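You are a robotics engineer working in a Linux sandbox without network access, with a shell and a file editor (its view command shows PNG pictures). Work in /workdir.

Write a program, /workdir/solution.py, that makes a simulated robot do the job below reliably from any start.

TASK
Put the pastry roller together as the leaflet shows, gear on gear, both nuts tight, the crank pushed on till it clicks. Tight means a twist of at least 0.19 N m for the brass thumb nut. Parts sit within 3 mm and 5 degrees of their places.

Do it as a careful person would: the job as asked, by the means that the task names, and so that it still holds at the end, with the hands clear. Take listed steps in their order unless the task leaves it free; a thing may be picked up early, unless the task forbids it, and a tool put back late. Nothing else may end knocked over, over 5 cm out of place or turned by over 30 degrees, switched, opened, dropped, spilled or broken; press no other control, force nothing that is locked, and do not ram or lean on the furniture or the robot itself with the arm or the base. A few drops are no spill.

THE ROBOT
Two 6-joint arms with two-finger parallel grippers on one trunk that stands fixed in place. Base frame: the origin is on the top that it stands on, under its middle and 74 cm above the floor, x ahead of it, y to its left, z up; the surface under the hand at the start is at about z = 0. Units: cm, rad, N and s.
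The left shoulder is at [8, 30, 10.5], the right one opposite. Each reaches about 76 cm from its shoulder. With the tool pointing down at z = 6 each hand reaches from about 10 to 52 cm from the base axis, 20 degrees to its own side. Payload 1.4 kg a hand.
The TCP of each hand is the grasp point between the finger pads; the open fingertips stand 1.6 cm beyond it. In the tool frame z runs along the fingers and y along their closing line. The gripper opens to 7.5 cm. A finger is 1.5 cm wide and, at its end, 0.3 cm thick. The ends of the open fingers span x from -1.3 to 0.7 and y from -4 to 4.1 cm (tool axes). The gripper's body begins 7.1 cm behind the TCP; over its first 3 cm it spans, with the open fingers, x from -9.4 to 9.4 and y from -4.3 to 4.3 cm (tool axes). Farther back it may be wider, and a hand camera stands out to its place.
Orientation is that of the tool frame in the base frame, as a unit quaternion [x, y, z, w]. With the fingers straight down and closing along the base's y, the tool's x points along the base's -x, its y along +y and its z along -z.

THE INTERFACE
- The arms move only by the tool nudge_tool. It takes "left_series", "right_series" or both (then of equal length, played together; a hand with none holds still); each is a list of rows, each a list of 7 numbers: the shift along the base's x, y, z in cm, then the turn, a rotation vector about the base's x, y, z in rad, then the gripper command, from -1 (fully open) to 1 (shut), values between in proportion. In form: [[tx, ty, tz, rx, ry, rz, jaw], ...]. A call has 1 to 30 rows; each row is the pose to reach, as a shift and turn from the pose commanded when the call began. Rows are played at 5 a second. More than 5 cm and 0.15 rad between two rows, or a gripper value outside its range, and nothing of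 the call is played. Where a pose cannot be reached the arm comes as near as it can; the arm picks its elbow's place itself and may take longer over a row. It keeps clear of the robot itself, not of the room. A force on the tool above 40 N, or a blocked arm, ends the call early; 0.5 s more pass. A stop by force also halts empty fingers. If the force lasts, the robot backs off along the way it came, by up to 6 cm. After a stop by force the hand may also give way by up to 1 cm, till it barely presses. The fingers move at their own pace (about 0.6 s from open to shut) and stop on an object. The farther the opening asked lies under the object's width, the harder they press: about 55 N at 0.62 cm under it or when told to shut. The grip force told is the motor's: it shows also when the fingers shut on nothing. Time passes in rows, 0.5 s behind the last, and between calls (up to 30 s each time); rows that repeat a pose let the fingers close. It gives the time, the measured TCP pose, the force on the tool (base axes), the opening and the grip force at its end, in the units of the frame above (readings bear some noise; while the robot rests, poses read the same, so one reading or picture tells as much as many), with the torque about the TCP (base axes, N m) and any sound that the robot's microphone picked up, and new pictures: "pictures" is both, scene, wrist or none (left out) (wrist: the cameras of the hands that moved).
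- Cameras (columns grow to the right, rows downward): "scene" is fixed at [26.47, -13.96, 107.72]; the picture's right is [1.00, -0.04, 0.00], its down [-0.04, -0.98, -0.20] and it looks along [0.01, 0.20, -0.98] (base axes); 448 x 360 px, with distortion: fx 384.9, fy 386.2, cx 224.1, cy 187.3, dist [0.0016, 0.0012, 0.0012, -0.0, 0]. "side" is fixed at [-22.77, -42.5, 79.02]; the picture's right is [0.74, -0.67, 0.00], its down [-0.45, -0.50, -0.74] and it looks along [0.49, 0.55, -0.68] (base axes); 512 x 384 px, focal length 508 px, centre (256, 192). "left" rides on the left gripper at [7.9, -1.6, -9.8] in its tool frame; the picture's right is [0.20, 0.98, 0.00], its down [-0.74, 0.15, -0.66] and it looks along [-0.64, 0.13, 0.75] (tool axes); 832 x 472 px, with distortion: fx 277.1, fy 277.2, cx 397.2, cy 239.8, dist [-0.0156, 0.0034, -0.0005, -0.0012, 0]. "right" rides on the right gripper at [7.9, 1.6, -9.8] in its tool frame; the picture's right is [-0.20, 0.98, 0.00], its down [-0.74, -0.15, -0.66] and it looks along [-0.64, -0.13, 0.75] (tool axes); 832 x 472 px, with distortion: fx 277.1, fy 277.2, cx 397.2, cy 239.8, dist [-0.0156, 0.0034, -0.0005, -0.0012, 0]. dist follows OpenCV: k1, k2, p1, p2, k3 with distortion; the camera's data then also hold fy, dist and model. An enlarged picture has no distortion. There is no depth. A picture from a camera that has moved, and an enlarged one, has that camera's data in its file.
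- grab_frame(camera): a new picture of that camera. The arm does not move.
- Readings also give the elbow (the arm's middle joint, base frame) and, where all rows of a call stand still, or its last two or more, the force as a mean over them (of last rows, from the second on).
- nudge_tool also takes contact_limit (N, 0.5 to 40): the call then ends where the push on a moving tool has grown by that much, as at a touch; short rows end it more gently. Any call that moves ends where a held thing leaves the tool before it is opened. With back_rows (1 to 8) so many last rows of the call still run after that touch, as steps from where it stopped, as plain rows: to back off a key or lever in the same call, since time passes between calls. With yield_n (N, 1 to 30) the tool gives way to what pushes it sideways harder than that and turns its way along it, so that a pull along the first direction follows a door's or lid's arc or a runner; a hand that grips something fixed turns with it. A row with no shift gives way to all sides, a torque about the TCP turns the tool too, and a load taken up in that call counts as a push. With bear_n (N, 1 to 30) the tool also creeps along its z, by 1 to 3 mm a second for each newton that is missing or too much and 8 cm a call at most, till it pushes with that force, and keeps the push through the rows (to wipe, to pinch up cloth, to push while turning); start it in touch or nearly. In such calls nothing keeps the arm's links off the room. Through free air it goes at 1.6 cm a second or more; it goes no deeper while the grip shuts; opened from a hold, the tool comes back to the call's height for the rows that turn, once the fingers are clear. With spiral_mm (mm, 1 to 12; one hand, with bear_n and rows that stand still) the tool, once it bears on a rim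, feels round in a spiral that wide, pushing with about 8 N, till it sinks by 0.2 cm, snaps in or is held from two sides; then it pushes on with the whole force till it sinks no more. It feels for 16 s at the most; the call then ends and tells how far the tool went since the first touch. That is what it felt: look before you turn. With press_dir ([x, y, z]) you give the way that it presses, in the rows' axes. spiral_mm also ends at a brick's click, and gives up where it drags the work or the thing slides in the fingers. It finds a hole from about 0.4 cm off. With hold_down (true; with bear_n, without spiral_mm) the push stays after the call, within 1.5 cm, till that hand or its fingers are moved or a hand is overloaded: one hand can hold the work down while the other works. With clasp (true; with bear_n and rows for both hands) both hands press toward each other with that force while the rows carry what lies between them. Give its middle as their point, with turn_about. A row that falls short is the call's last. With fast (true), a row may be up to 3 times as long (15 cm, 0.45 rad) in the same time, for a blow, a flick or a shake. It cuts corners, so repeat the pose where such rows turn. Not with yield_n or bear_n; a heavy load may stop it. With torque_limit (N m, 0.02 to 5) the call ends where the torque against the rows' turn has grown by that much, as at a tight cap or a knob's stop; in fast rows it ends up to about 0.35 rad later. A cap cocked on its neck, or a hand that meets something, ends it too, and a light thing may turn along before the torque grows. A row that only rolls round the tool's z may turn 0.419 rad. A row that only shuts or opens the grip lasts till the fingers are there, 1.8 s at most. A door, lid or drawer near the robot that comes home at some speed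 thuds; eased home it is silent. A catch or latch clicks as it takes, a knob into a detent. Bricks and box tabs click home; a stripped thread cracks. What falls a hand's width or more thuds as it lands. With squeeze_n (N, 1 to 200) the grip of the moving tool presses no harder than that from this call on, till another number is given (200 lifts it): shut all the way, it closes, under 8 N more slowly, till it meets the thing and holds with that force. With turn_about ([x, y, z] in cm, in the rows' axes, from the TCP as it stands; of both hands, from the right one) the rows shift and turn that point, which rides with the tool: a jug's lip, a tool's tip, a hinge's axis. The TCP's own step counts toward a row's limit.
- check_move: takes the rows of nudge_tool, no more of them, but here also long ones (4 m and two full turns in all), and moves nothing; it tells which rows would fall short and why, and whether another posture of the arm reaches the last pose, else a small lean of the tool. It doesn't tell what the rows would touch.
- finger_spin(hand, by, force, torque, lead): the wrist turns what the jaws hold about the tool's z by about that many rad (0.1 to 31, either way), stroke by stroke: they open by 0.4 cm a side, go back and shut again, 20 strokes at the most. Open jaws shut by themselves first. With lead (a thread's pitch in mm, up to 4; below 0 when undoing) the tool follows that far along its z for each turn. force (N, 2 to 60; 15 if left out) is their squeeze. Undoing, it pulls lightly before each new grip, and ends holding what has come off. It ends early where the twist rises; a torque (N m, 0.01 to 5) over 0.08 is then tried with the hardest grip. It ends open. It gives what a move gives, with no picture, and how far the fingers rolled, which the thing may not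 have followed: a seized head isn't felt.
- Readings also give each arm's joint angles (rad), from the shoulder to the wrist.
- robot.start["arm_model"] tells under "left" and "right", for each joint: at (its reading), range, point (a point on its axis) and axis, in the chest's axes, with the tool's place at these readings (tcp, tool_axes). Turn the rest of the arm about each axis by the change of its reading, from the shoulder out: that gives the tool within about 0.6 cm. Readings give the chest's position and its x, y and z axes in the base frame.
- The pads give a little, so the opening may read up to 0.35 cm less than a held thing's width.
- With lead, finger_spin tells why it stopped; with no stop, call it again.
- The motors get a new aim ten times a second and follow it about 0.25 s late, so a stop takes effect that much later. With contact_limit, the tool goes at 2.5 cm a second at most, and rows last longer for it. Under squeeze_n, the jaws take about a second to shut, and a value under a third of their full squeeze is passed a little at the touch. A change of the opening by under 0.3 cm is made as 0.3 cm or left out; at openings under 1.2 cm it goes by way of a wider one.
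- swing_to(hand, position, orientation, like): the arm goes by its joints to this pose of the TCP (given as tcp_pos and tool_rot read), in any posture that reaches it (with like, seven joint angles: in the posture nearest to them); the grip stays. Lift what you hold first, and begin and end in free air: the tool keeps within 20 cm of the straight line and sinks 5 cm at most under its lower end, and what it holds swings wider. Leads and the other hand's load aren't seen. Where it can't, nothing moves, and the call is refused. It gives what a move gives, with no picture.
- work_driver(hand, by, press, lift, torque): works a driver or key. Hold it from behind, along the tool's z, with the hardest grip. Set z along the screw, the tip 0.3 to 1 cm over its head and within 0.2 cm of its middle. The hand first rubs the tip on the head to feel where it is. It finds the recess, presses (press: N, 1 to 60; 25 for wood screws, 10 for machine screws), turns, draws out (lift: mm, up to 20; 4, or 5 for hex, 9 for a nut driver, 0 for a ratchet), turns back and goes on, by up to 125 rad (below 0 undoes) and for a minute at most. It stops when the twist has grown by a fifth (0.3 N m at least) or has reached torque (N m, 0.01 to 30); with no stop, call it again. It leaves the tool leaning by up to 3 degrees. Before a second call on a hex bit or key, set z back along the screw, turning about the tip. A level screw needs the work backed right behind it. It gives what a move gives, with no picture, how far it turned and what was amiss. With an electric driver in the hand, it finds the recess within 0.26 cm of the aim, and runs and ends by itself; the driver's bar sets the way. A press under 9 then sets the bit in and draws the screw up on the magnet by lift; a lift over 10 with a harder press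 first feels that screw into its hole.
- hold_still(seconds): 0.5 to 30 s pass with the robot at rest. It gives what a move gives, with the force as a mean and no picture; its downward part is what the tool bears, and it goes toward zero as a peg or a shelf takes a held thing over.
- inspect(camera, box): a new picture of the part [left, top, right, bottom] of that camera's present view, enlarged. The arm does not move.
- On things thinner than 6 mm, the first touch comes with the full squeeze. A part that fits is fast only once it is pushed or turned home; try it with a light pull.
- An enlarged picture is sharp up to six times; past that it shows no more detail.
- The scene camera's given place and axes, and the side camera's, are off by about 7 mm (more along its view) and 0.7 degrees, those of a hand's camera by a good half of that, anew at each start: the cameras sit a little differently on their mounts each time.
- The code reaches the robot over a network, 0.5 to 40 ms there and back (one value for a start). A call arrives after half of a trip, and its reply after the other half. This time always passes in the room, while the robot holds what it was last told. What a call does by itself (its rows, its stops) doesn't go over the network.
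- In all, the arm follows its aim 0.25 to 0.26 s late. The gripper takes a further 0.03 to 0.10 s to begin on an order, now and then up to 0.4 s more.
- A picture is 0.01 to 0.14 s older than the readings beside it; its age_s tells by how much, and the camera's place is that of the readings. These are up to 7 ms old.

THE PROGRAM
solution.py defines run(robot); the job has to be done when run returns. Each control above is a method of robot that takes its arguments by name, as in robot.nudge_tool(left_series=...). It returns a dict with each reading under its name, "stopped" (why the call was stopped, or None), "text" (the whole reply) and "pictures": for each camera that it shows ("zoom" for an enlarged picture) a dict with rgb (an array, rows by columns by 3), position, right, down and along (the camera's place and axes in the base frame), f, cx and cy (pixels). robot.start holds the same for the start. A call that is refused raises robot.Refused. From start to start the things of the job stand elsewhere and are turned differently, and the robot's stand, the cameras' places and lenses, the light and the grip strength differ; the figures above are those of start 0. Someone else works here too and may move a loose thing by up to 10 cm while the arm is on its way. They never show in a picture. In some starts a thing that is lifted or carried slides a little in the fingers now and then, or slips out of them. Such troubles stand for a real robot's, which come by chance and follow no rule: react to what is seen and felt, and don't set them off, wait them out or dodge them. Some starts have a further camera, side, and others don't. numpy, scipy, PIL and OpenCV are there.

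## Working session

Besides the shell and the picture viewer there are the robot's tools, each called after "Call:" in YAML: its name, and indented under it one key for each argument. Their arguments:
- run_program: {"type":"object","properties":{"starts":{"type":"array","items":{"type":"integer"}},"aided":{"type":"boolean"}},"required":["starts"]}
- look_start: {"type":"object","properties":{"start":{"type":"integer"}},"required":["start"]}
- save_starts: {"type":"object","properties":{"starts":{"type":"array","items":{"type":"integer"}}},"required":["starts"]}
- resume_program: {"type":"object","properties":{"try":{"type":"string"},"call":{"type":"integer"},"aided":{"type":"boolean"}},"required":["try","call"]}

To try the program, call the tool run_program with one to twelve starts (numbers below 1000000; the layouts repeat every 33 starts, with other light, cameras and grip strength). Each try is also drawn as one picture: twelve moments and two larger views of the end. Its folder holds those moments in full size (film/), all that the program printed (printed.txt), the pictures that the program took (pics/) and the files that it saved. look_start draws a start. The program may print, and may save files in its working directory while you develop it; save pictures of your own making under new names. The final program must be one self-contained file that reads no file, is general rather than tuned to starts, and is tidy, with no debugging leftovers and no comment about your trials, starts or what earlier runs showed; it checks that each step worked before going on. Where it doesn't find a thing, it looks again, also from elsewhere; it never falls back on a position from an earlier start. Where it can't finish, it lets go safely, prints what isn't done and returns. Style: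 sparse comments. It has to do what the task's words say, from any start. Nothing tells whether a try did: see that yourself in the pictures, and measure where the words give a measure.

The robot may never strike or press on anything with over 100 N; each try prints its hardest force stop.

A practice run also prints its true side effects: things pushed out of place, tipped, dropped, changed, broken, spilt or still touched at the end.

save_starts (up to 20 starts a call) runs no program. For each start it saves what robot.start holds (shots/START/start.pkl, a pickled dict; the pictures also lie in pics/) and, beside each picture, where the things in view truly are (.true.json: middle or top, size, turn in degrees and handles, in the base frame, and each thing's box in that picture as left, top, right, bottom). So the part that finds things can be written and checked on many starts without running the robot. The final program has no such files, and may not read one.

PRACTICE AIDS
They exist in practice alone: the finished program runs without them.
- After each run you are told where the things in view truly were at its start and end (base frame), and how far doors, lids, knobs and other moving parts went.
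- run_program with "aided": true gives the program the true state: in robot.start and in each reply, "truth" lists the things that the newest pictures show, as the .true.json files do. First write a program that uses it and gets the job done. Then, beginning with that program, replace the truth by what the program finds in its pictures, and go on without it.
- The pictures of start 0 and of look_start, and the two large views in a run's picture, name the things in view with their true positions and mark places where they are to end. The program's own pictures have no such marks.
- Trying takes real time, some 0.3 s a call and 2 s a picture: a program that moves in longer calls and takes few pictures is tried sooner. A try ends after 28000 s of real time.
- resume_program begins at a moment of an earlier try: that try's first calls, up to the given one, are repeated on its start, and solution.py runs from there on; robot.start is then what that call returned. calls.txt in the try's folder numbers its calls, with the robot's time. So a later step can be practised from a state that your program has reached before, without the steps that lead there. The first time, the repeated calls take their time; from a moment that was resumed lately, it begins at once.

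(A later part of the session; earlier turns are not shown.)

View /workdir/tmp/a.png

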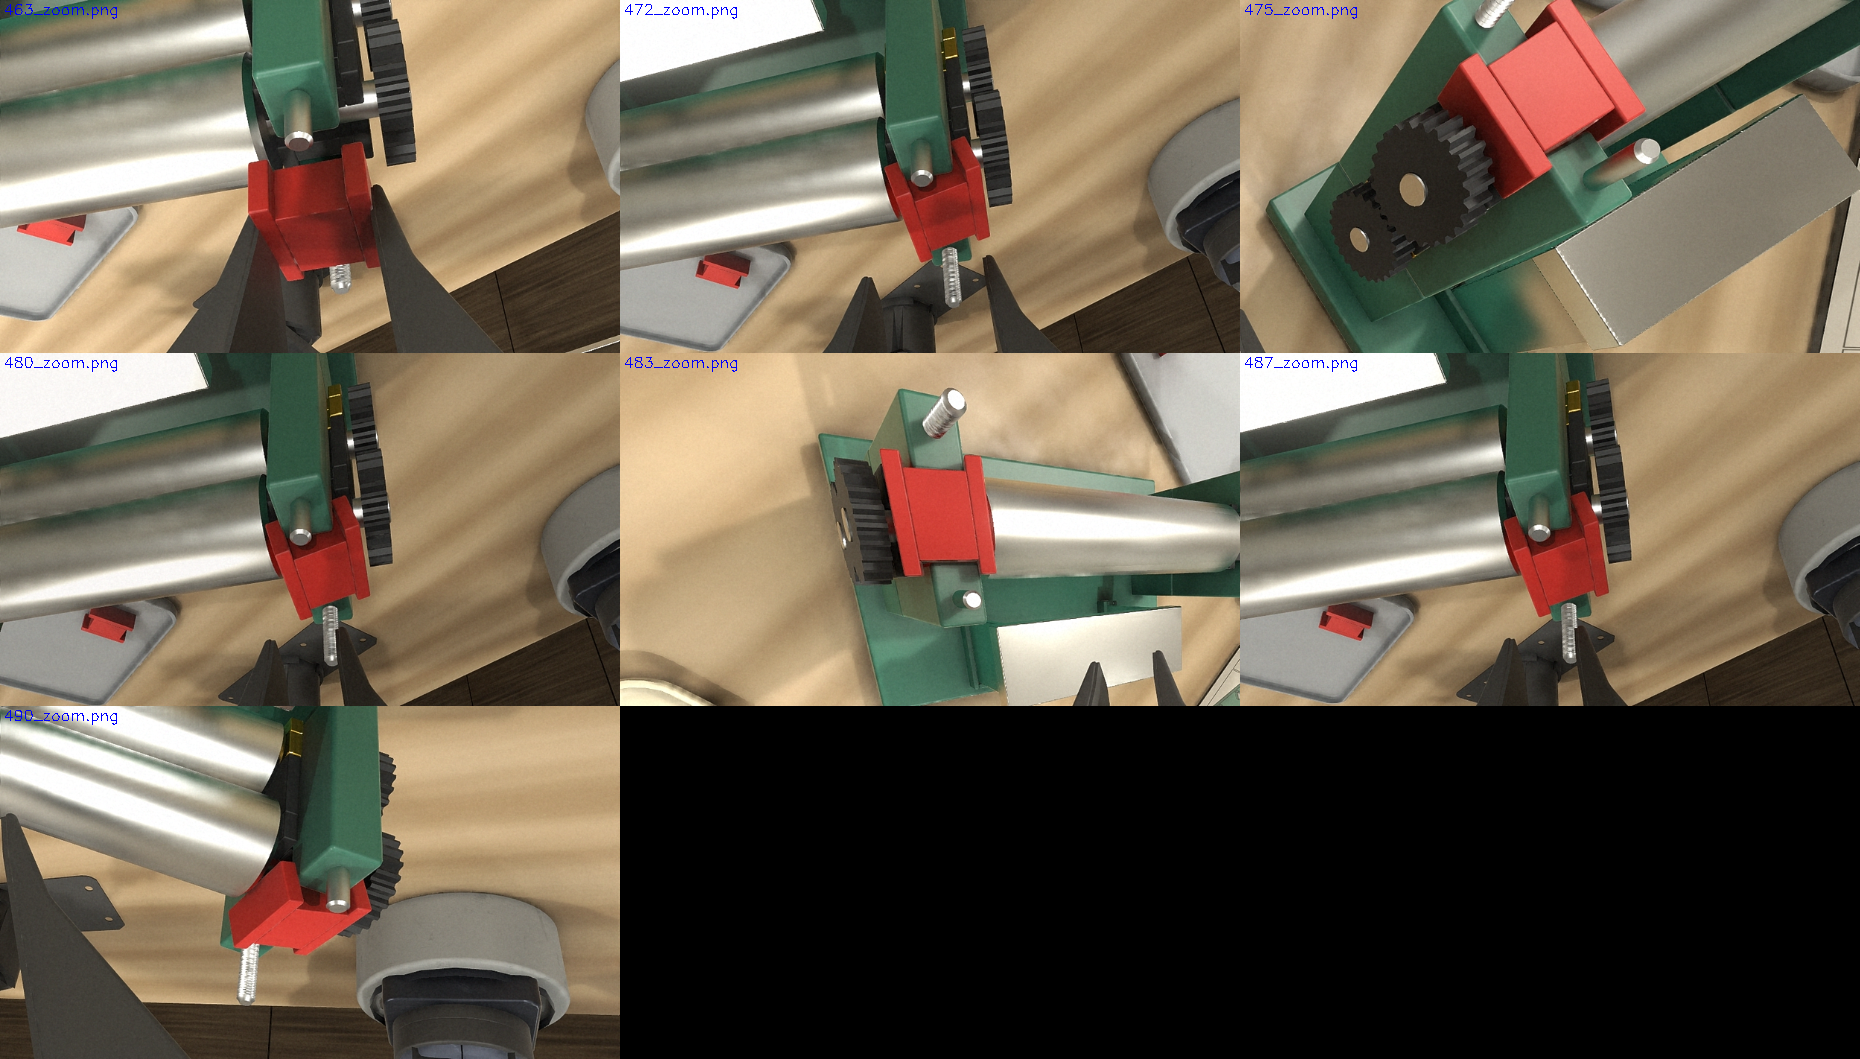

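```bash
cd /workdir && cat tmp/off2.py; cat src/4_vision.py; cat runs/037_start160/pics/483_zoom.json
```

```text
exec(open('/workdir/tmp/lib.py').read())
class Fake: start = pickle.load(open('/workdir/shots/0/start.pkl', 'rb'))
def state(path):
    st = pickle.load(open(path, 'rb'))
    c = Cell(Fake); c.fixtures = [TRUNK, FAR_SIDE]
    def th(d):
        t = Thing(KINDS[d['kind']], d['pose']); t.__dict__.update({k: v for k, v in d.items() if k != 'kind'}); return t
    c.frame, c.trays, c.parts = th(st['frame']), [th(d) for d in st['trays']], [th(d) for d in st['parts']]
    for a, d in zip(c.arms, st['arms']):
        a.__dict__.update(d); a.calibrate(a.errors); a.held = None if d['held'] is None else c.parts[d['held']]
        a.housing = camera_model(a.given_mount)
    c.join(c.parts[0], c.parts[0].seat); c.pegs = [(PEGS, T) for T in st.get('pegs', [])]
    return c
def shot(path, c=None):
    s = pickle.load(open(path, 'rb')); d = dict(s['data']); d['rgb'] = cv2.imdecode(d['rgb'], -1)
    p = Picture(d, s['camera'], [(fingers_model(round(s['opening'], 1)), s['tool']), (PALM, s['tool'])], s['white']); p.s = s; p.q = s['q']
    if c: p.arm = c.arms[s['side'] == 'right']; p.arm.update(p)
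    return p
def laststate(run): return sorted(glob.glob(f'/workdir/runs/{run}/state_*.pkl'), key=lambda f: int(f.split('_')[-1][:-4]))


# ------------------------------------------------------------------ vision

LIKELY = 0.85  # the least score of a thing that is there
COLOURS = {
    'green': lambda r, g, b: (g - r - 0.12) / 0.12,
    'red': lambda r, g, b: (r - g - 0.3) / 0.15,
    'brass': lambda r, g, b: np.maximum((g - b - 0.26) / 0.15, np.minimum((g - 5.3) / 0.15, 0.7)),
    'wood': lambda r, g, b: (r - b - 0.22) / 0.12,
    'black': lambda r, g, b: (4.65 - np.maximum(r, g)) / 0.25,
    'grey': lambda r, g, b: np.minimum((0.11 + b - (r + g) / 2) / 0.13, (0.22 - np.abs(r - g)) / 0.1) * (g > 4.3),
    'steel': lambda r, g, b: np.minimum((0.24 - np.abs(r - b)) / 0.1, (0.22 - np.abs(r - g)) / 0.1),
}


class Picture:
    """An undistorted picture with its camera. hand and blockers: (model, pose) pairs that hide things."""

    def __init__(self, data, camera=None, hand=(), white=(1, 1, 1)):
        self.rgb = (data['rgb'] * (np.mean(white) / np.array(white))).astype(np.float32)
        self.f = np.array([data['f'], data.get('fy', data['f'])])
        self.c = np.array([data['cx'], data['cy']])
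        if data.get('dist') is not None:
            K = np.array([[self.f[0], 0, self.c[0] - 0.5], [0, self.f[1], self.c[1] - 0.5], Z])
            maps = cv2.initUndistortRectifyMap(K, np.array(data['dist'], float), None, K,
                                               self.rgb.shape[1::-1], cv2.CV_32FC1)
            self.rgb = cv2.remap(self.rgb, *maps, cv2.INTER_CUBIC, borderMode=cv2.BORDER_REPLICATE).clip(0)
        if camera is None:
            u, _, v = np.linalg.svd(np.array([data['right'], data['down'], data['along']]).T)
            camera = pose(u @ v, data['position'])
        self.camera, self.hand, self.blockers, self.explained = camera, list(hand), [], []
        self.size = np.array(self.rgb.shape[1::-1])
        self.cache = {}

    def project(self, points):
        """Pixels of points given in the camera's frame."""
        return self.f * points[..., :2] / np.maximum(points[..., 2:], 1) + self.c

    def inside(self, pixels, border=3):
        return np.all((pixels > border) & (pixels < self.size - border), -1)

    def scale(self, point):
        """Pixels per cm at a point."""
        return self.f[0] / max(4, apply(inv(self.camera), point[None])[0, 2])

    def layer(self, kind, level):
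        """A map of the picture, shrunk by 2 ** level."""
        if (kind, level) not in self.cache:
            if kind == 'rgb':
                size = np.round(self.size / 2 ** level).astype(int)
                image = cv2.GaussianBlur(cv2.resize(self.rgb, size, interpolation=cv2.INTER_AREA), (0, 0), 0.7)
            elif kind == 'edges':
                image = np.log(self.layer('rgb', level) + 25)
                slope = cv2.Sobel(image, -1, 1, 0) / 4 + 1j * cv2.Sobel(image, -1, 0, 1) / 4
                doubled = np.sum(slope ** 2, -1)
                doubled /= np.abs(doubled) + 0.08 ** 2
                image = cv2.GaussianBlur(np.dstack([doubled.real, doubled.imag]).astype(np.float32), (0, 0), 0.9)
            elif kind == 'open':
                image = np.ones(self.layer('rgb', level).shape[:2], np.float32)
                for model, T in self.hand + self.explained:
                    for corners in model.corners[:1 if model is PALM else None]:
                        local = apply(inv(self.camera) @ T, corners)
                        if local[:, 2].min() > 1:
                            pixels = (self.project(local) / 2 ** level).astype(np.int32)
                            cv2.fillConvexPoly(image, cv2.convexHull(pixels), 0)
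                image = cv2.erode(image, np.ones((5, 5) if self.explained else (3, 3)))
            else:
                image = COLOURS[kind](*np.moveaxis(np.log(self.layer('rgb', level) + 10), -1, 0)).clip(0, 1)
            self.cache[kind, level] = image
        return self.cache[kind, level]

    def explain(self, things):
        """Keeps what the picture shows of these things from counting as a sign of others."""
        self.explained, self.cache = [(thing.model, thing.pose) for thing in things], {}

    def sample(self, kind, level, pixels):
        image = self.layer(kind, level)
        at = (pixels * (np.array(image.shape[1::-1]) / self.size) - 0.5).astype(np.float32)
        values = [cv2.remap(image, some[None], None, cv2.INTER_LINEAR, borderMode=cv2.BORDER_REPLICATE)[0]
                  for some in batches(at.reshape(-1, 2), 30000)]
        return np.concatenate(values).reshape(pixels.shape[:-1] + image.shape[2:])

    def hidden(self, points):
        """Whether a blocker stands before points of the base frame."""
        hidden, eye = np.zeros(len(points), bool), self.camera[:3, 3]
        for model, T in self.hand + self.blockers:
            own = apply(inv(T), np.vstack([eye, points]))
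            rays = own[1:] - own[0]
            along = np.clip(rays @ (model.centre - own[0]) / np.sum(rays ** 2, 1), 0, 1)
            near = ~hidden & (norm(own[0] + along[:, None] * rays - model.centre) < model.radius + 0.2)
            if near.any():
                hidden[near] = model.hides(own[0], own[1:][near], model.halo)
        return hidden

    def visible(self, model, T):
        """The edge points of a model that can be seen, with their tangents, in its own frame."""
        eye = (inv(T) @ self.camera)[:3, 3]
        points, seen = outline(model.edges, eye, model.contour)
        local = apply(inv(self.camera) @ T, points)
        seen &= self.inside(self.project(local)) & (local[:, 2] > 2)
        seen[seen] = ~model.hides(eye, points[seen], -0.02 - model.bevel)
        seen[seen] = ~self.hidden(apply(T, points[seen]))
        return points[seen], model.edges[seen, 3:6]

    def normals(self, M, points, tangents):
        """Pixels and picture normals of edge points; M takes them to the camera's frame."""
        pixels = self.project(apply(M, points))
        along = unit(self.project(apply(M, points + 0.01 * tangents)) - pixels)
        return pixels, np.stack([-along[..., 1], along[..., 0]], -1)

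    def nearest_edges(self, pixels, normals, reach):
        """How far along each normal the likeliest edge lies, in pixels, and how clear it is."""
        level = int(np.clip(np.log2(reach / 3.5), 0, 4))
        step = 2.0 ** level
        offsets = np.arange(-np.ceil(reach / step) - 2, np.ceil(reach / step) + 2.1, 0.5) * step
        sideways = np.array([-1.5, 0, 1.5])[:, None] * step * (normals[:, None, ::-1] * [1, -1])
        profile = self.sample('rgb', level, (pixels[:, None] + offsets[:, None] * normals[:, None])[:, :, None]
                              + sideways[:, None]).mean(2)
        slope = norm(profile[:, 4:] - profile[:, :-4])
        contrast = (slope / (profile[:, 2:-2].mean(-1) + 25))[:, 1:-1]
        before, here, after, offsets = slope[:, :-2], slope[:, 1:-1], slope[:, 2:], offsets[3:-3]
        merit = ((here >= before) & (here > after)) * np.sqrt(contrast.clip(0, 0.5)) * np.exp(-(offsets / reach) ** 2)
        best = np.arange(len(pixels)), merit.argmax(1)
        fine = (before - after)[best] / np.minimum((before - 2 * here + after)[best], -1e-6)
        clear = np.clip((contrast[best] - 0.04) / 0.15, 0, 1) * (merit[best] > 0)
        return offsets[best[1]] + 0.25 * step * fine, clear


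def edge_equations(picture, model, T, reach):
    """Linear equations for a step of the pose that brings its edges onto the picture's."""
    points, tangents = picture.visible(model, T)
    if len(points) < 8:
        return None
    M = inv(picture.camera) @ T
    pixels, normals = picture.normals(M, points, tangents)
    local = apply(M, points)
    scale = picture.f[0] / np.median(local[:, 2])
    reach = max(2.0, reach * scale)
    misses, clear = picture.nearest_edges(pixels, normals, reach)
    pull = np.c_[normals, -np.sum(normals * local[:, :2], 1) / local[:, 2]] * picture.f[0] / local[:, 2:] @ M[:3, :3]
    noise = np.hypot(max(0.35, reach / 8), 0.008 * scale)
    return np.c_[pull, np.cross(points, pull)] / noise, misses / noise, clear * min(1, 40 / len(points))


def fit(pictures, model, T, spread, reach, prior=None):
    """Pulls a model onto the edges of pictures. spread is the covariance about the prior pose.

    Returns the pose, what the pictures told of it (an information matrix) and the share of edges found."""
    prior, belief = T if prior is None else prior, np.linalg.inv(spread)
    finest = 2 / max(p.scale(apply(T, model.centre[None])[0]) for p in pictures)
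    told, found = np.zeros((6, 6)), 0.0
    for reach in np.geomspace(max(reach, finest), finest, 3 + int(2.2 * np.log2(max(1, reach / finest)))):
        rows = [e for e in (edge_equations(p, model, T, reach) for p in pictures) if e]
        if not rows:
            return T, told * 0, 0.0
        J, misses, clear = map(np.concatenate, zip(*rows))
        off, step = twist(inv(prior) @ T), np.zeros(6)
        for width in (6, 4, 3, 2, 2, 2):
            weights = clear / (1 + ((misses - J @ step) / width) ** 2) ** 2
            told = J.T * weights @ J
            step = np.linalg.solve(told + belief, J.T * weights @ misses - belief @ off)
        T = T @ untwist(step)
        found = weights.sum() / sum(min(40, len(r[1])) for r in rows)
    return T, told, found


def best_fit(pictures, model, starts, spread, reach, prior):
    """The pose and the share of edges found, from the start that leads to the most."""
    return max((fit(pictures, model, T, spread, reach, prior)[::2] for T in starts), key=lambda result: result[1])


def spread_of(shifts, turns, centre=(0, 0, 0), axes=AXES):
    """Covariance of a pose from standard deviations along and about given axes through a centre."""
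    A = np.kron(np.eye(2), axes)
    A[:3, 3:] = np.cross(centre, axes.T).T
    return A @ np.diag(np.r_[np.ones(3) * shifts, np.ones(3) * turns] ** 2) @ A.T


def weight_of(told, shifts, turns):
    """Scales a pose's error to units of its noise: that of the fit, and some more."""
    return np.linalg.cholesky(inv(inv(told + 0.1 * np.eye(6)) + spread_of(shifts, turns))).T


def evidence(picture, model, poses, blur, samples=160):
    """For each pose: how well edges and colours agree, and the share of the model that is in view."""
    edges, open_edges = (thinned(a, samples) for a in model.probes[0])
    skin, colours, open_skin = (thinned(a, samples // 2) for a in model.probes[1])
    seen = inv(picture.camera) @ poses
    centres = apply(seen, model.centre[None])[:, 0]
    near = picture.inside(picture.project(centres), -model.radius * picture.f[0] / norm(centres)[:, None])
    near, results = np.flatnonzero(near & (centres[:, 2] > 3)), np.zeros((3, len(poses)))
    if not len(near):
        return results
    level = int(np.clip(np.log2(blur * picture.f[0] / np.median(centres[near, 2])), 0, 4))
    for picks in batches(near, 50000 // samples):
        M = seen[picks]
        eyes = inv(M)[:, :3, 3]
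        direction = ((eyes - model.centre) @ DIRECTIONS.T).argmax(1)
        points, facing = outline(edges, eyes, model.contour)
        facing &= open_edges.T[direction]
        pixels, n = picture.normals(M, points, edges[:, 3:6])
        weights = facing * picture.inside(pixels) * picture.sample('open', 1, pixels)
        field = picture.sample('edges', level, pixels)
        agree = field[..., 0] * (n[..., 0] ** 2 - n[..., 1] ** 2) + field[..., 1] * 2 * n[..., 0] * n[..., 1]
        edge = np.sum(agree * weights, 1) / np.maximum(weights.sum(1), 0.6 * facing.sum(1) + 1)
        in_view = weights.sum(1) / (facing.sum(1) + 1e-6)
        pixels = picture.project(apply(M, skin[:, :3]))
        facing = open_skin.T[direction] & (colours != '')
        weights, shade = facing * picture.inside(pixels) * picture.sample('open', 1, pixels), 0
        for colour in set(colours) - {''}:
            shade = shade + np.sum((picture.sample(colour, level, pixels) * weights)[:, colours == colour], 1)
        results[:, picks] = edge, shade / np.maximum(weights.sum(1), 0.6 * facing.sum(1) + 1), in_view
    return results


def merit(pictures, model, poses, blur, samples=160):
    edge, shade, in_view = np.moveaxis([evidence(p, model, poses, blur, samples) for p in pictures], 1, 0)
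    sharpness = np.array([1 / norm(poses[:, :3, 3] - p.camera[:3, 3]) for p in pictures])
    return np.average(edge + 0.4 * shade, 0, (in_view * sharpness) ** 2 + 1e-12)


def capture(pictures, model, T, spread, blur, tries=600, samples=160):
    """Random search about a pose, narrowing on what looks best."""
    random, mean, belief = np.random.default_rng(0), np.zeros(6), np.linalg.inv(spread)
    for share in (1, 0.8, 0.6, 0.45, 0.35):
        steps = mean + random.normal(size=(tries, 6)) @ np.linalg.cholesky(spread).T
        steps[0] = mean
        merits = merit(pictures, model, T @ untwist(steps), blur * share, samples)
        best = steps[np.argsort(0.002 * np.sum(steps @ belief * steps, 1) - merits)[:tries // 25]]
        mean, spread = best[0], np.cov(best.T) * 0.7 + spread * 0.08
    return T @ untwist(mean)


def grid(xs, ys, step):
    return np.array(list(itertools.product(np.arange(*xs, step), np.arange(*ys, step))))


def beside(things, model, poses):
    """Those poses of a model that leave room for the things."""
    free = np.ones(len(poses), bool)
    for thing in things:
        close, points = norm(poses[:, :3, 3] - thing.centre) < thing.model.radius + 2 * model.radius, thing.points
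        for near in batches(np.flatnonzero(close & free), 2000):
            local = apply(inv(poses[near]), thinned(points, 60))
            free[near] = ~np.all((local > model.low + 0.4) & (local < model.high - 0.4), -1).any(1)
    return poses[free]


def search(pictures, kind, region, most, floor, taken=(), rests=None):
    """The likeliest distinct poses of a kind of thing in a region, best first. floor gives the height of spots."""
    spots, poses = grid(*region, kind.step), []
    for thing in taken:
        spots = spots[~thing.covers(spots, 0)]
    spots = np.c_[spots, np.zeros(len(spots)) + floor(spots)]
    for rest in kind.rests if rests is None else rests:
        anchor = apply(rest, np.array([kind.anchor]))[0]
        shade, seen = 0, 0.2
        for picture in pictures:
            local = apply(inv(picture.camera), spots + anchor * Z)
            pixels = picture.project(local)[:, None]
            weight = (picture.inside(pixels) * picture.sample('open', 1, pixels))[:, 0] * (local[:, 2] > 3)
            shade, seen = shade + weight * picture.sample(kind.colour, 0, pixels)[:, 0], seen + weight
        picks = [i for i in np.argsort(-shade / seen)[:2000] if shade[i] > 0.15 * seen[i]]
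        period = kind.period if abs(rest[2, 2]) > 0.9 else 2 * np.pi
        yaws = np.linspace(0, period, int(period * kind.model.radius / kind.step / 1.3) + 1, endpoint=False)
        poses += [shift(spots[picks]) @ turn(Z, yaw) @ shift(-anchor * [1, 1, 0]) @ rest for yaw in yaws if picks]
    poses, best = beside(taken, kind.model, np.vstack(poses)) if poses else [], []
    if not len(poses):
        return best
    for samples, blur, keep in ((60, 0.9, 1500), (160, 0.6, 300)):
        poses = poses[np.argsort(-merit(pictures, kind.model, poses, blur * kind.step, samples))[:keep]]
    for T in poses:
        if len(best) < most and all(kind.apart(T, other) > 2.5 * kind.step for other in best):
            best.append(T)
    return best


def lying(T, shifts, yaw, height=0.25, tilt=0.7 * DEG):
    """The covariance of a thing that lies on a level top."""
    return spread_of((shifts, shifts, height), (tilt, tilt, yaw), axes=T[:3, :3].T)


def locate(pictures, kind, region, most, floor, taken=(), rests=None, blur=0.3, tilt=0.3 * DEG):
    """Things of a kind in a region, each with a score, best first."""
    things = []
    for picture in pictures:
        picture.explain([thing for thing in taken if thing.model.radius < 15])
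    for start in search(pictures, kind, region, most, floor, taken, rests):
        uneven = np.ptp(floor(apply(start, kind.model.points))) / kind.model.radius / 2
        spread = lying(start, kind.step, 1.5 * kind.step / kind.model.radius, 0.15, tilt + min(uneven, 2 * DEG))
        T = capture(pictures, kind.model, start, spread, 2 * blur, 200)
        T, _, found = fit(pictures, kind.model, T, spread, blur)
        score = found + merit(pictures, kind.model, T[None], blur, 300)[0]
        if len(beside(taken, kind.model, T[None])):
            things.append(Thing(kind, T, score - 0.3 * max(0, abs(T[2, 3] - start[2, 3]) - 0.5)))
    for picture in pictures:
        picture.cache.clear()
    return sorted(things, key=lambda thing: -thing.score)


def likeliest(pictures, things):
    """The likely thing that accounts for the most edges in the pictures, or None."""
    def worth(thing):
        model, matches = thing.model, 0
        for picture in pictures:
            T, _, found = fit([picture], model, thing.pose, spread_of(0.15, 1.5 * DEG, model.centre), 0.15)
            matches += found * len(picture.visible(model, T)[0])
        return thing.score + 2 * np.log1p(matches)

    return max((thing for thing in things if thing.score > LIKELY), key=worth, default=None)


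def around(points, margin):
    return np.c_[points.min(0) - margin, points.max(0) + margin][:2]
{"position": [19.38, 1.0, 28.51], "right": [0.4252, 0.5421, 0.7248], "down": [0.5792, -0.7783, 0.2423], "along": [0.6955, 0.3168, -0.6449], "f": 546.6, "cx": 694.4, "cy": 478.8, "age_s": 0.046}
```

```bash
cd /workdir && cat src/5_arm.py; sed -n 1,140p src/9_fasten.py
```

```text
# -------------------------------------------------------------------- arms

TREMBLE = np.linspace(FRICTION_LAG + [0.007, 0, 0, 0.002, 0.006, 0.006], 0.5 * FRICTION_LAG, 12)
TREMBLE *= np.cos(np.arange(12) * np.pi / 2)[:, None]


@functools.cache
def viewing_postures():
    """Random postures in which the arm's weight holds shoulder and wrist to one side of their backlash."""
    bounds = [-1.4, -1, -1, 0.3, -1.1, -1.95], [1.4, 0.8, 1, 1.45, 1.1, 1.95]
    postures = np.random.default_rng(0).uniform(*bounds, (90000, 6))
    torques = np.vstack([gravity_torque(chain(np.eye(4), q)) for q in batches(postures, 5000)])
    return postures[(torques[:, 1] > 80) & (torques[:, 3] > 0)]


class Arm:
    """One arm. Joint angles are as the motors read them; poses are true ones, by the calibration."""

    def __init__(self, cell, side):
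        self.cell, self.side = cell, side
        self.sign = 1 if side == 'left' else -1
        start = cell.robot.start
        self.base = shift(np.array(start['chest position']).round(1) * [1, 1, 0] + [6, 30 * self.sign, 0])
        self.take(start)
        view = Picture(start['pictures'][side])
        self.lens = view.f, view.c, view.size
        self.given_mount = inv(forward(self.base, self.q)) @ view.camera
        self.white = np.median(view.rgb[-70:, 330:470].reshape(-1, 3), 0)
        self.housing = camera_model(self.given_mount)
        self.sightings, self.finger_sighting = [], None
        self.calibrate(ERROR_MEANS)
        self.postures = viewing_postures()
        self.eyes = np.vstack([forward(self.base, q) @ self.given_mount for q in batches(self.postures, 5000)])
        self.used = []
        self.goal, self.aim = self.q.copy(), self.q.copy()
        self.parked = np.array([self.sign, -0.3, -0.05, 1.35, 0, 0])
        self.lead, self.trim = np.zeros(6), np.zeros(6)
        self.width, self.held, self.grip, self.hold_width = min(self.opening, 7.5), None, None, 0.0

    def calibrate(self, errors):
        self.errors, self.offset = errors, errors[:6]
        self.stand, self.mount = self.base @ untwist(errors[6:12]), self.given_mount @ untwist(errors[12:])
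        self.low, self.high = LOW - np.minimum(self.offset + 0.03, 0), HIGH - np.maximum(self.offset - 0.03, 0)

    def take(self, reply):
        self.reading = {key[len(self.side) + 1:]: value for key, value in reply.items() if key.startswith(self.side)}
        self.q = inverse(self.base, pose(Rotation.from_quat(self.reading['tool_rot']).as_matrix(),
                                         self.reading['tcp_pos']))
        self.opening = self.reading['opening']

    def links(self, q):
        return chain(self.stand, q + self.offset + FLEX * gravity_torque(chain(self.base, q)))

    def pose_at(self, q):
        return self.links(q)[..., 6, :, :]

    def joints_for(self, T):
        q = inverse(self.stand, T) - self.offset
        return q - FLEX * gravity_torque(chain(self.base, q))

    def leeway(self, q):
        """How far the joints are from their nearest limit."""
        return np.minimum(q - self.low, self.high - q).min(-1)

    def nearest(self, T):
        """Joint angles that reach the position of T, leaning the tool as far as the limits demand."""
        for _ in range(8):
            q = np.clip(self.joints_for(T), self.low + 0.04, self.high - 0.04)
            T = pose(self.pose_at(q)[..., :3, :3], T[..., :3, 3])
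        return q

    @property
    def tool(self):
        return self.pose_at(self.q)

    @property
    def camera(self):
        return self.tool @ self.mount

    def hand(self, tools, opening=None):
        opening = self.opening if opening is None else opening
        return [(fingers_model(round(opening * 10) / 10), tools), (PALM, tools), (self.housing, tools)]

    def body(self, q, opening=None, load=True):
        links = self.links(q)
        tools = links[..., 6, :, :]
        parts = self.hand(tools, opening) + [(ARM_LINKS[i], links[..., i, :, :]) for i in (1, 2, 3)]
        return parts + ([(self.held.model, tools @ self.grip)] if self.held and load else [])

    def gaps(self, q, opening=None, ignore=(), load=True, most=2.0, planning=False):
        """For each posture, the least gap to the things, the table and the robot itself."""
        body, other = self.body(q, opening, load), self.cell.other(self)
        rest = other.body(other.parked if planning else other.q) + [(ARM_LINKS[0], other.stand)]
        folded = [(model, inv(body[3][1]) @ tools) for model, tools in body[:3]]
        own, spare = [(ARM_LINKS[0], self.stand), (TRUNK, np.eye(4))], 1.5 * self.cell.caution
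        return np.minimum.reduce([
            clearance(body, self.cell.things(ignore), most),
            clearance(body[1:3], [], most + 0.7) - 0.7,
            clearance(body, rest, most + 3, floor=False) - 3,
            clearance(body[:3], own, most + 2, floor=False) - 0.5 - spare,
            clearance(folded, [(ARM_LINKS[1], np.eye(4))], most + 1.5, floor=False) - spare])

    # Moving

    def yielding(self, q, point, force, torque=(0, 0, 0)):
        """How far the aims must lie beyond the joints to exert a force at a point, and a torque."""
        J = jacobian(self.links(q), point)
        return np.einsum('...wj,...w->...j', J, np.concatenate(np.broadcast_arrays(force, torque), -1)) / STIFFNESS

    def play(self, path, extra=0.0, lead=True, settle=False, **options):
        """Plays joint angles as rows, aiming ahead for friction and weight. Returns the last reply.

        With settle it ends in a dying tremble, which centres the joints in their friction and backlash."""
        path, aims = np.atleast_2d(path), []
        for q in path:
            self.lead = np.clip(self.lead + 3 * (q - self.goal), -FRICTION_LAG, FRICTION_LAG) * lead
            self.goal = q
            aims.append(q + self.lead + self.trim)
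        if settle:
            path, aims = np.vstack([path, self.goal + 0 * TREMBLE]), np.vstack([aims, self.goal + self.trim + TREMBLE])
            self.lead = np.zeros(6)
        aims = aims + np.zeros_like(path) + extra
        if self.held:
            centres = apply(self.pose_at(path) @ self.grip, self.held.model.centre[None])[:, 0]
            aims += self.yielding(path, centres, self.held.kind.weight * Z)
        aims = np.clip(aims, LOW + 0.02, HIGH - 0.02)
        steps = np.diff(forward(self.base, np.vstack([self.aim, aims])), axis=0)
        sizes = np.maximum(norm(steps[:, :3, 3]) / 4.5, norm(steps[:, :3, :3].reshape(-1, 9)) / 0.18)
        parts = (sizes / (3 if options.get('fast') else 1)).astype(int) + 1
        aims = np.vstack([np.linspace(a, b, n + 1)[1:] for a, b, n in zip(np.vstack([self.aim, aims]), aims, parts)])
        while len(aims):
            now, poses = forward(self.base, self.aim), forward(self.base, aims[:30])
            turns = rotvec(poses[:, :3, :3] @ now[:3, :3].T)
            n = np.argmax(np.r_[norm(turns), 9] > 2.8)
            rows = np.c_[poses[:, :3, 3] - now[:3, 3], turns, np.full(len(poses), 1 - self.width / 3.75)][:n]
            reply = self.cell.call('nudge_tool', **{self.side + '_series': rows.tolist()}, **options)
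            short = re.search(r'out of reach.*?row (\d+)', reply['text'])
            self.aim, aims = aims[int(short[1] if short else n) - 1], aims[n:]
            if reply['stopped']:
                self.forget_aim()
            elif short:
                reply['stopped'], self.goal = 'out of reach', self.q.copy()
            if self.held and self.opening < self.hold_width - 0.6:
                self.held.lost = True
                raise Failed(f'the {self.release().kind.name} slipped from the fingers')
            if reply['stopped']:
                break
        return reply

    def release(self):
        part, self.held = self.held, None
        part.pose = self.tool @ self.grip
        return part

    def forget_aim(self):
        """For when the commanded pose is the measured one."""
        self.goal, self.aim, self.lead = self.q.copy(), self.q.copy(), np.zeros(6)

    def paced(self, corners, step):
        """Rows along joint-space corners, about step cm apart, starting and ending gently."""
        fine = np.vstack([np.linspace(a, b, 12)[:-1] for a, b in zip(corners, corners[1:])] + [corners[-1]])
        moves = np.diff(forward(self.base, fine), axis=0)
        lengths = np.maximum(norm(moves[:, :3, 3]), 24 * norm(moves[:, :3, :3].reshape(-1, 9)))
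        way = np.r_[0, np.cumsum(np.maximum(lengths, 25 * np.abs(np.diff(fine, axis=0)).max(1)) + 1e-6)]
        n = int(way[-1] / step + 1.9)
        pace = np.minimum(np.minimum(np.arange(1, n + 1), np.arange(n, 0, -1)), 2.5)
        return np.array([np.interp(np.cumsum(pace) / pace.sum() * way[-1], way, joint) for joint in fine.T]).T

    def line(self, T, step=1.0, **options):
        """Moves the tool straight to a pose."""
        corners = self.nearest(between(self.pose_at(self.goal), T, np.linspace(0, 1, 7)[1:]))
        return self.play(np.vstack([self.paced(np.vstack([self.goal, corners]), step), corners[-1]]), **options)

    def raised(self, q, height):
        T = self.pose_at(q)
        T[..., 2, 3] = np.maximum(T[..., 2, 3], height)
        return self.nearest(T)

    def way_to(self, q):
        """The corners of a way to joint angles that keeps clear of everything."""
        ends, opening = np.array([self.goal, q]), max(self.opening, self.width)
        tools, room = self.pose_at(ends), self.gaps(ends, opening)
        if room[1] < -0.1:
            raise Failed(f'something is in the way of the {self.side} hand')

        def allowed(postures):
            places = self.pose_at(postures)[:, :3, 3]
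            away = norm(places[:, None] - tools[:, :3, 3])
            high = places[:, 2] >= np.minimum((tools[:, 2, 3] - 1 + 0.3 * away).min(1), 11)
            needed = np.minimum((room - 0.15 + widening * away).min(1), 1.8)
            return high & (self.gaps(postures, opening) >= needed)

        random, above = np.random.default_rng(0), self.raised(np.repeat(ends, 3, 0), [12, 21, 29] * 2)
        for count, lowest, widening in ((14, 27, 0.2), (40, 12, 0.1), (120, 12, 0.03)):
            others = ends[0] + random.uniform(-0.2, 1.2, (count, 1)) * (ends[1] - ends[0])
            others = self.raised(others + random.normal(0, 0.3, (count, 6)), random.uniform(lowest, 28, count))
            near = self.nearest(shift(random.normal(6 * Z, 4, (count // 5, 1, 3))) @ tools).reshape(-1, 6)
            nodes = np.vstack([above, others, near])
            nodes = np.vstack([ends, nodes[allowed(nodes)]])
            way = shortest_way(nodes, lambda i, j: allowed(self.paced(nodes[[i, j]], 1.5)).all())
            if way is not None:
                return way
        raise Failed('there is no free way')

    def travel(self, q, settle=False):
        rows = self.paced(self.way_to(q), 2.6 if self.held else 3.6)
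        reply = self.play(np.vstack([rows, q]), settle=settle)
        if norm((self.tool - self.pose_at(q))[:3, 3]) > 2:
            raise Failed(f'the {self.side} arm did not get through: {reply["stopped"] or "it is held back"}')

    def reach(self, T, tolerance=0.05):
        """Comes to rest at a pose close by, trimming the aim by what it misses."""
        for gain in (0.8, 0.5, 0.4):
            self.line(T, settle=True)
            self.learn(gain)
            if norm(self.miss() * [1, 1, 0.5]) < tolerance:
                break

    def learn(self, gain):
        say('    learn', self.miss(), (self.goal - self.q) * 1000, self.trim * 1000)
        self.trim = np.clip(self.trim + gain * (self.goal - self.q), -0.04, 0.04)

    def miss(self):
        """From where the fingertips should be to where they are."""
        return np.subtract(*apply(self.pose_at(np.array([self.q, self.goal])), 1.6 * Z[None])[:, 0])

    def park(self):
        if norm(self.parked - self.goal) > 0.1:
            self.travel(self.parked)

    def jaws(self, width, **options):
        self.width = float(np.clip(width, 0, 7.5))
        return self.play([self.goal] * 3, **options)

    # Seeing

    def look(self, points=None, margin=0.0):
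        """A picture of the hand's camera; with points, enlarged on them with a margin in cm."""
        if points is None:
            data = self.cell.call('grab_frame', camera=self.side)['pictures'][self.side]
        else:
            f, c, size = self.lens
            local = apply(inv(self.camera), np.atleast_2d(points))
            depth = np.maximum(local[:, 2:], 3)
            low = (f * (local[:, :2] - margin) / depth + c).min(0).clip(0, size - 40)
            high = (f * (local[:, :2] + margin) / depth + c).max(0).clip(low + 30, size)
            box = [int(edge) for edge in (*low, *high)]
            data = self.cell.call('inspect', camera=self.side, box=box)['pictures']['zoom']
        picture = Picture(data, self.camera, self.hand(self.tool)[:2], self.white)
        picture.arm, picture.q = self, self.q
        return picture

    def update(self, picture):
        """Places one of its pictures anew, by the present calibration."""
        tool = self.pose_at(picture.q)
        picture.camera, picture.hand = tool @ self.mount, [(model, tool) for model, _ in picture.hand]

    def face(self, points, near, far, variety=0.0):
        """Goes where the camera, near to far away, sees points well; variety favours postures not used before."""
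        rays = points.mean(0) - self.eyes[:, :3, 3]
        aimed = (np.sum(self.eyes[:, :3, 2] * unit(rays), 1) > 0.8) & (self.leeway(self.postures) > 0.03)
        picks = np.flatnonzero(aimed & (norm(rays) > near) & (norm(rays) < far) & (unit(rays)[:, 2] < -0.45))
        q, cameras = self.postures[picks], self.eyes[picks]
        local = apply(inv(cameras), points)
        u, v = np.moveaxis(local[..., :2] / np.maximum(local[..., 2:], 0.1), -1, 0)
        beside_fingers = np.abs(u) > 0.25 + 0.7 * v + self.width / 12 * (v > -0.25)
        free = (np.abs(u) < 1.2) & (v > -0.7) & (v < 0.4) & (beside_fingers | (v < -0.25))
        sight = np.mean(free * (cameras[:, None, 2, 3] - points[:, 2]) * near / norm(local) ** 2, 1) * free.mean(1)
        novelty = norm(q[:, None] - self.postures[self.used])
        novelty += norm(cameras[:, None, :3, 3] - self.eyes[self.used, :3, 3]) / 12
        score = sight + variety * novelty.min(1, initial=4) * (sight > 0.2) - 0.02 * norm(q - self.goal)
        score -= 0.3 * (variety > 0) * (norm(cameras[:, :3, 3] - self.camera[:3, 3]) < 13)
        order = np.argsort(-score)[:400]
        order = order[self.gaps(q[order], most=2.5) >= 2.5] if len(order) else order
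        if not len(order):
            raise Failed(f'no view for the {self.side} camera')
        self.used.append(picks[order[0]])
        self.travel(q[order[0]], settle=True)


# ----------------------------------------------------------- nuts and crank

NUT_HOLD = shift(0, 0, 0.25) @ KINDS['nut'].grips[0]
SEATED_TWIST, TIGHT_TWIST = 0.17, 0.45  # N m as read, with the wrist's own friction


def swing(arm, T):
    """The yaws of the longest clockwise stroke about a nut's seat."""
    yaws = np.arange(360, -360, -4) * DEG
    good = arm.leeway(arm.joints_for(T @ turn(Z, yaws) @ NUT_HOLD)) > 0.05
    runs = [list(run) for reached, run in itertools.groupby(range(len(yaws)), good.__getitem__) if reached]
    run = max(runs, key=len, default=[])
    if len(run) < 10:
        raise Failed('the hand cannot turn the nut')
    return np.linspace(yaws[run[0]], yaws[run[-1]], len(run) // 5 + 2)


def draw_tight(arm, T, yaws):
    """Turns a seated nut with the full grip until the twist is well over what is asked."""
    arm.jaws(0)
    yaw, felt = yaws[0], [0, 0]
    while yaw > yaws[-1] + 0.2 and arm.opening > 2:
        yaw -= np.clip(0.5 * (TIGHT_TWIST - felt[-1]), 0.03, 0.2)
        arm.play(arm.nearest(T @ turn(Z, yaw) @ NUT_HOLD), lead=False)
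        felt.append(arm.reading['wrist_torque'][2])
        say('tight', (yaws[0] - yaw) / DEG, arm.reading['wrist_torque'], arm.opening)
        if np.mean(felt[-2:]) > TIGHT_TWIST:
            return True
    return False


def set_on_stud(fitting):
    fitting.enter()
    fitting.arm.line(fitting.tool(fitting.seat.release - 0.3), 0.5)
    say('on stud', fitting.offset())
    fitting.leave(1.1, 2.5)


def tighten(fitting):
    """Runs a nut down with a grip that slips when it seats, and draws it tight."""
    T, width, arm = fitting.place, fitting.part.kind.width, fitting.arm
    yaws = swing(arm, T)
    back, forth = (arm.nearest(T @ shift(0, 0, z) @ turn(Z, yaws) @ NUT_HOLD) for z in (0, -0.15))
    arm.width = width + 1.1
    arm.travel(arm.nearest(shift(0, 0, 2.5) @ arm.pose_at(back[0])))
    arm.line(arm.pose_at(back[0]), settle=True)
    arm.learn(0.8)
    seated, empty, tight = False, 0, False
    for stroke in range(1, 46):
        if (seated or stroke % 3 == 0) and (fitting.gauge() or 0) < (0.3 if seated else 0.01 * stroke):
            tight = draw_tight(arm, T, yaws)
        else:
            arm.width = width - 0.35
            arm.play([arm.goal, *forth[1:]], fast=True)
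            say('stroke', stroke, arm.reading['wrist_torque'], arm.reading['finger_force'], arm.opening, arm.miss(), (arm.goal - arm.q)[5])
        empty = empty + 1 if arm.opening < width - 0.3 else 0
        seated = empty > 0 or arm.reading['wrist_torque'][2] > SEATED_TWIST
        if tight or empty > 1:
            break
        arm.width = width + 1.1
        arm.play([arm.goal, *back[np.argmin(norm(back - arm.goal))::-1]], fast=True)
    arm.jaws(width + 1.1)
    arm.line(shift(0, 0, 3) @ arm.tool)
    if not tight:
        raise Failed('the nut did not get tight')


def push_on(fitting):
    """Pushes the crank along its axle, harder step by step, until it clicks."""
    arm, cell = fitting.arm, fitting.cell
    fitting.enter()
    cell.sounds = ''
    arm.line(fitting.tool(0), 0.3)
    for force in range(4, 37, 4):
        arm.play([arm.goal] * 2, fitting.push(force), lead=False)
        say('push', force, fitting.offset(), arm.reading['force'], arm.opening)
        clicked = 'snap' in cell.sounds or 'click' in cell.sounds
        if clicked or fitting.out() < -2.5:
            break
    arm.play([arm.goal] * 2)
    if not clicked:
        arm.line(fitting.tool(fitting.seat.depth + 1), 0.5)
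        raise Failed('the crank did not click')
    fitting.leave(1.2, 4)


# ------------------------------------------------------------------ the job

def withdraw(arm):
    """Takes a hand straight up, out of whatever it was doing."""
    arm.trim = np.zeros(6)
    arm.play(arm.q)
    if not arm.held and (arm.opening < 2 or arm.reading['finger_force'] > 2):
        arm.jaws(max(2, arm.opening + 1.1))
    arm.line(shift(0, 0, np.clip(21 - arm.tool[2, 3], 0, 10)) @ arm.tool, 1.5, settle=True)
    arm.forget_aim()


def recover(cell):
    """Frees the hands after a mishap and finds out anew where things are."""
    for arm in cell.arms:
        if norm(arm.goal - arm.parked) > 0.1:
            withdraw(arm)
    cell.find_frame()
    for arm in cell.arms:
        if arm.held:
            put_aside(cell, arm)


def persist(cell, step, attempts, remedy=None):
    """Carries out a step, anew after each mishap."""
    for attempt in range(attempts):
        try:
            if attempt and remedy:
                remedy(cell)
            return step()
        except MISHAPS as trouble:
            print(f'Mishap: {trouble}.')
    raise Failed('too many mishaps')


def mount(cell, seat):
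    name, fitting, cell.caution = seat.kind.name, None, 1.0
    insert, allowed = {'nut': (set_on_stud, seat.depth), 'crank': (push_on, 0.45)}.get(name, (Fitting.set_in, 0.3))

    def step():
        nonlocal fitting
        if fitting is None or fitting.part.seat is None:
            fitting = fetch(cell, seat)
            insert(fitting)
        fitting.check(allowed)
        if name == 'nut':
            tighten(fitting)
            cell.find_frame()

    persist(cell, step, 10, recover)
```

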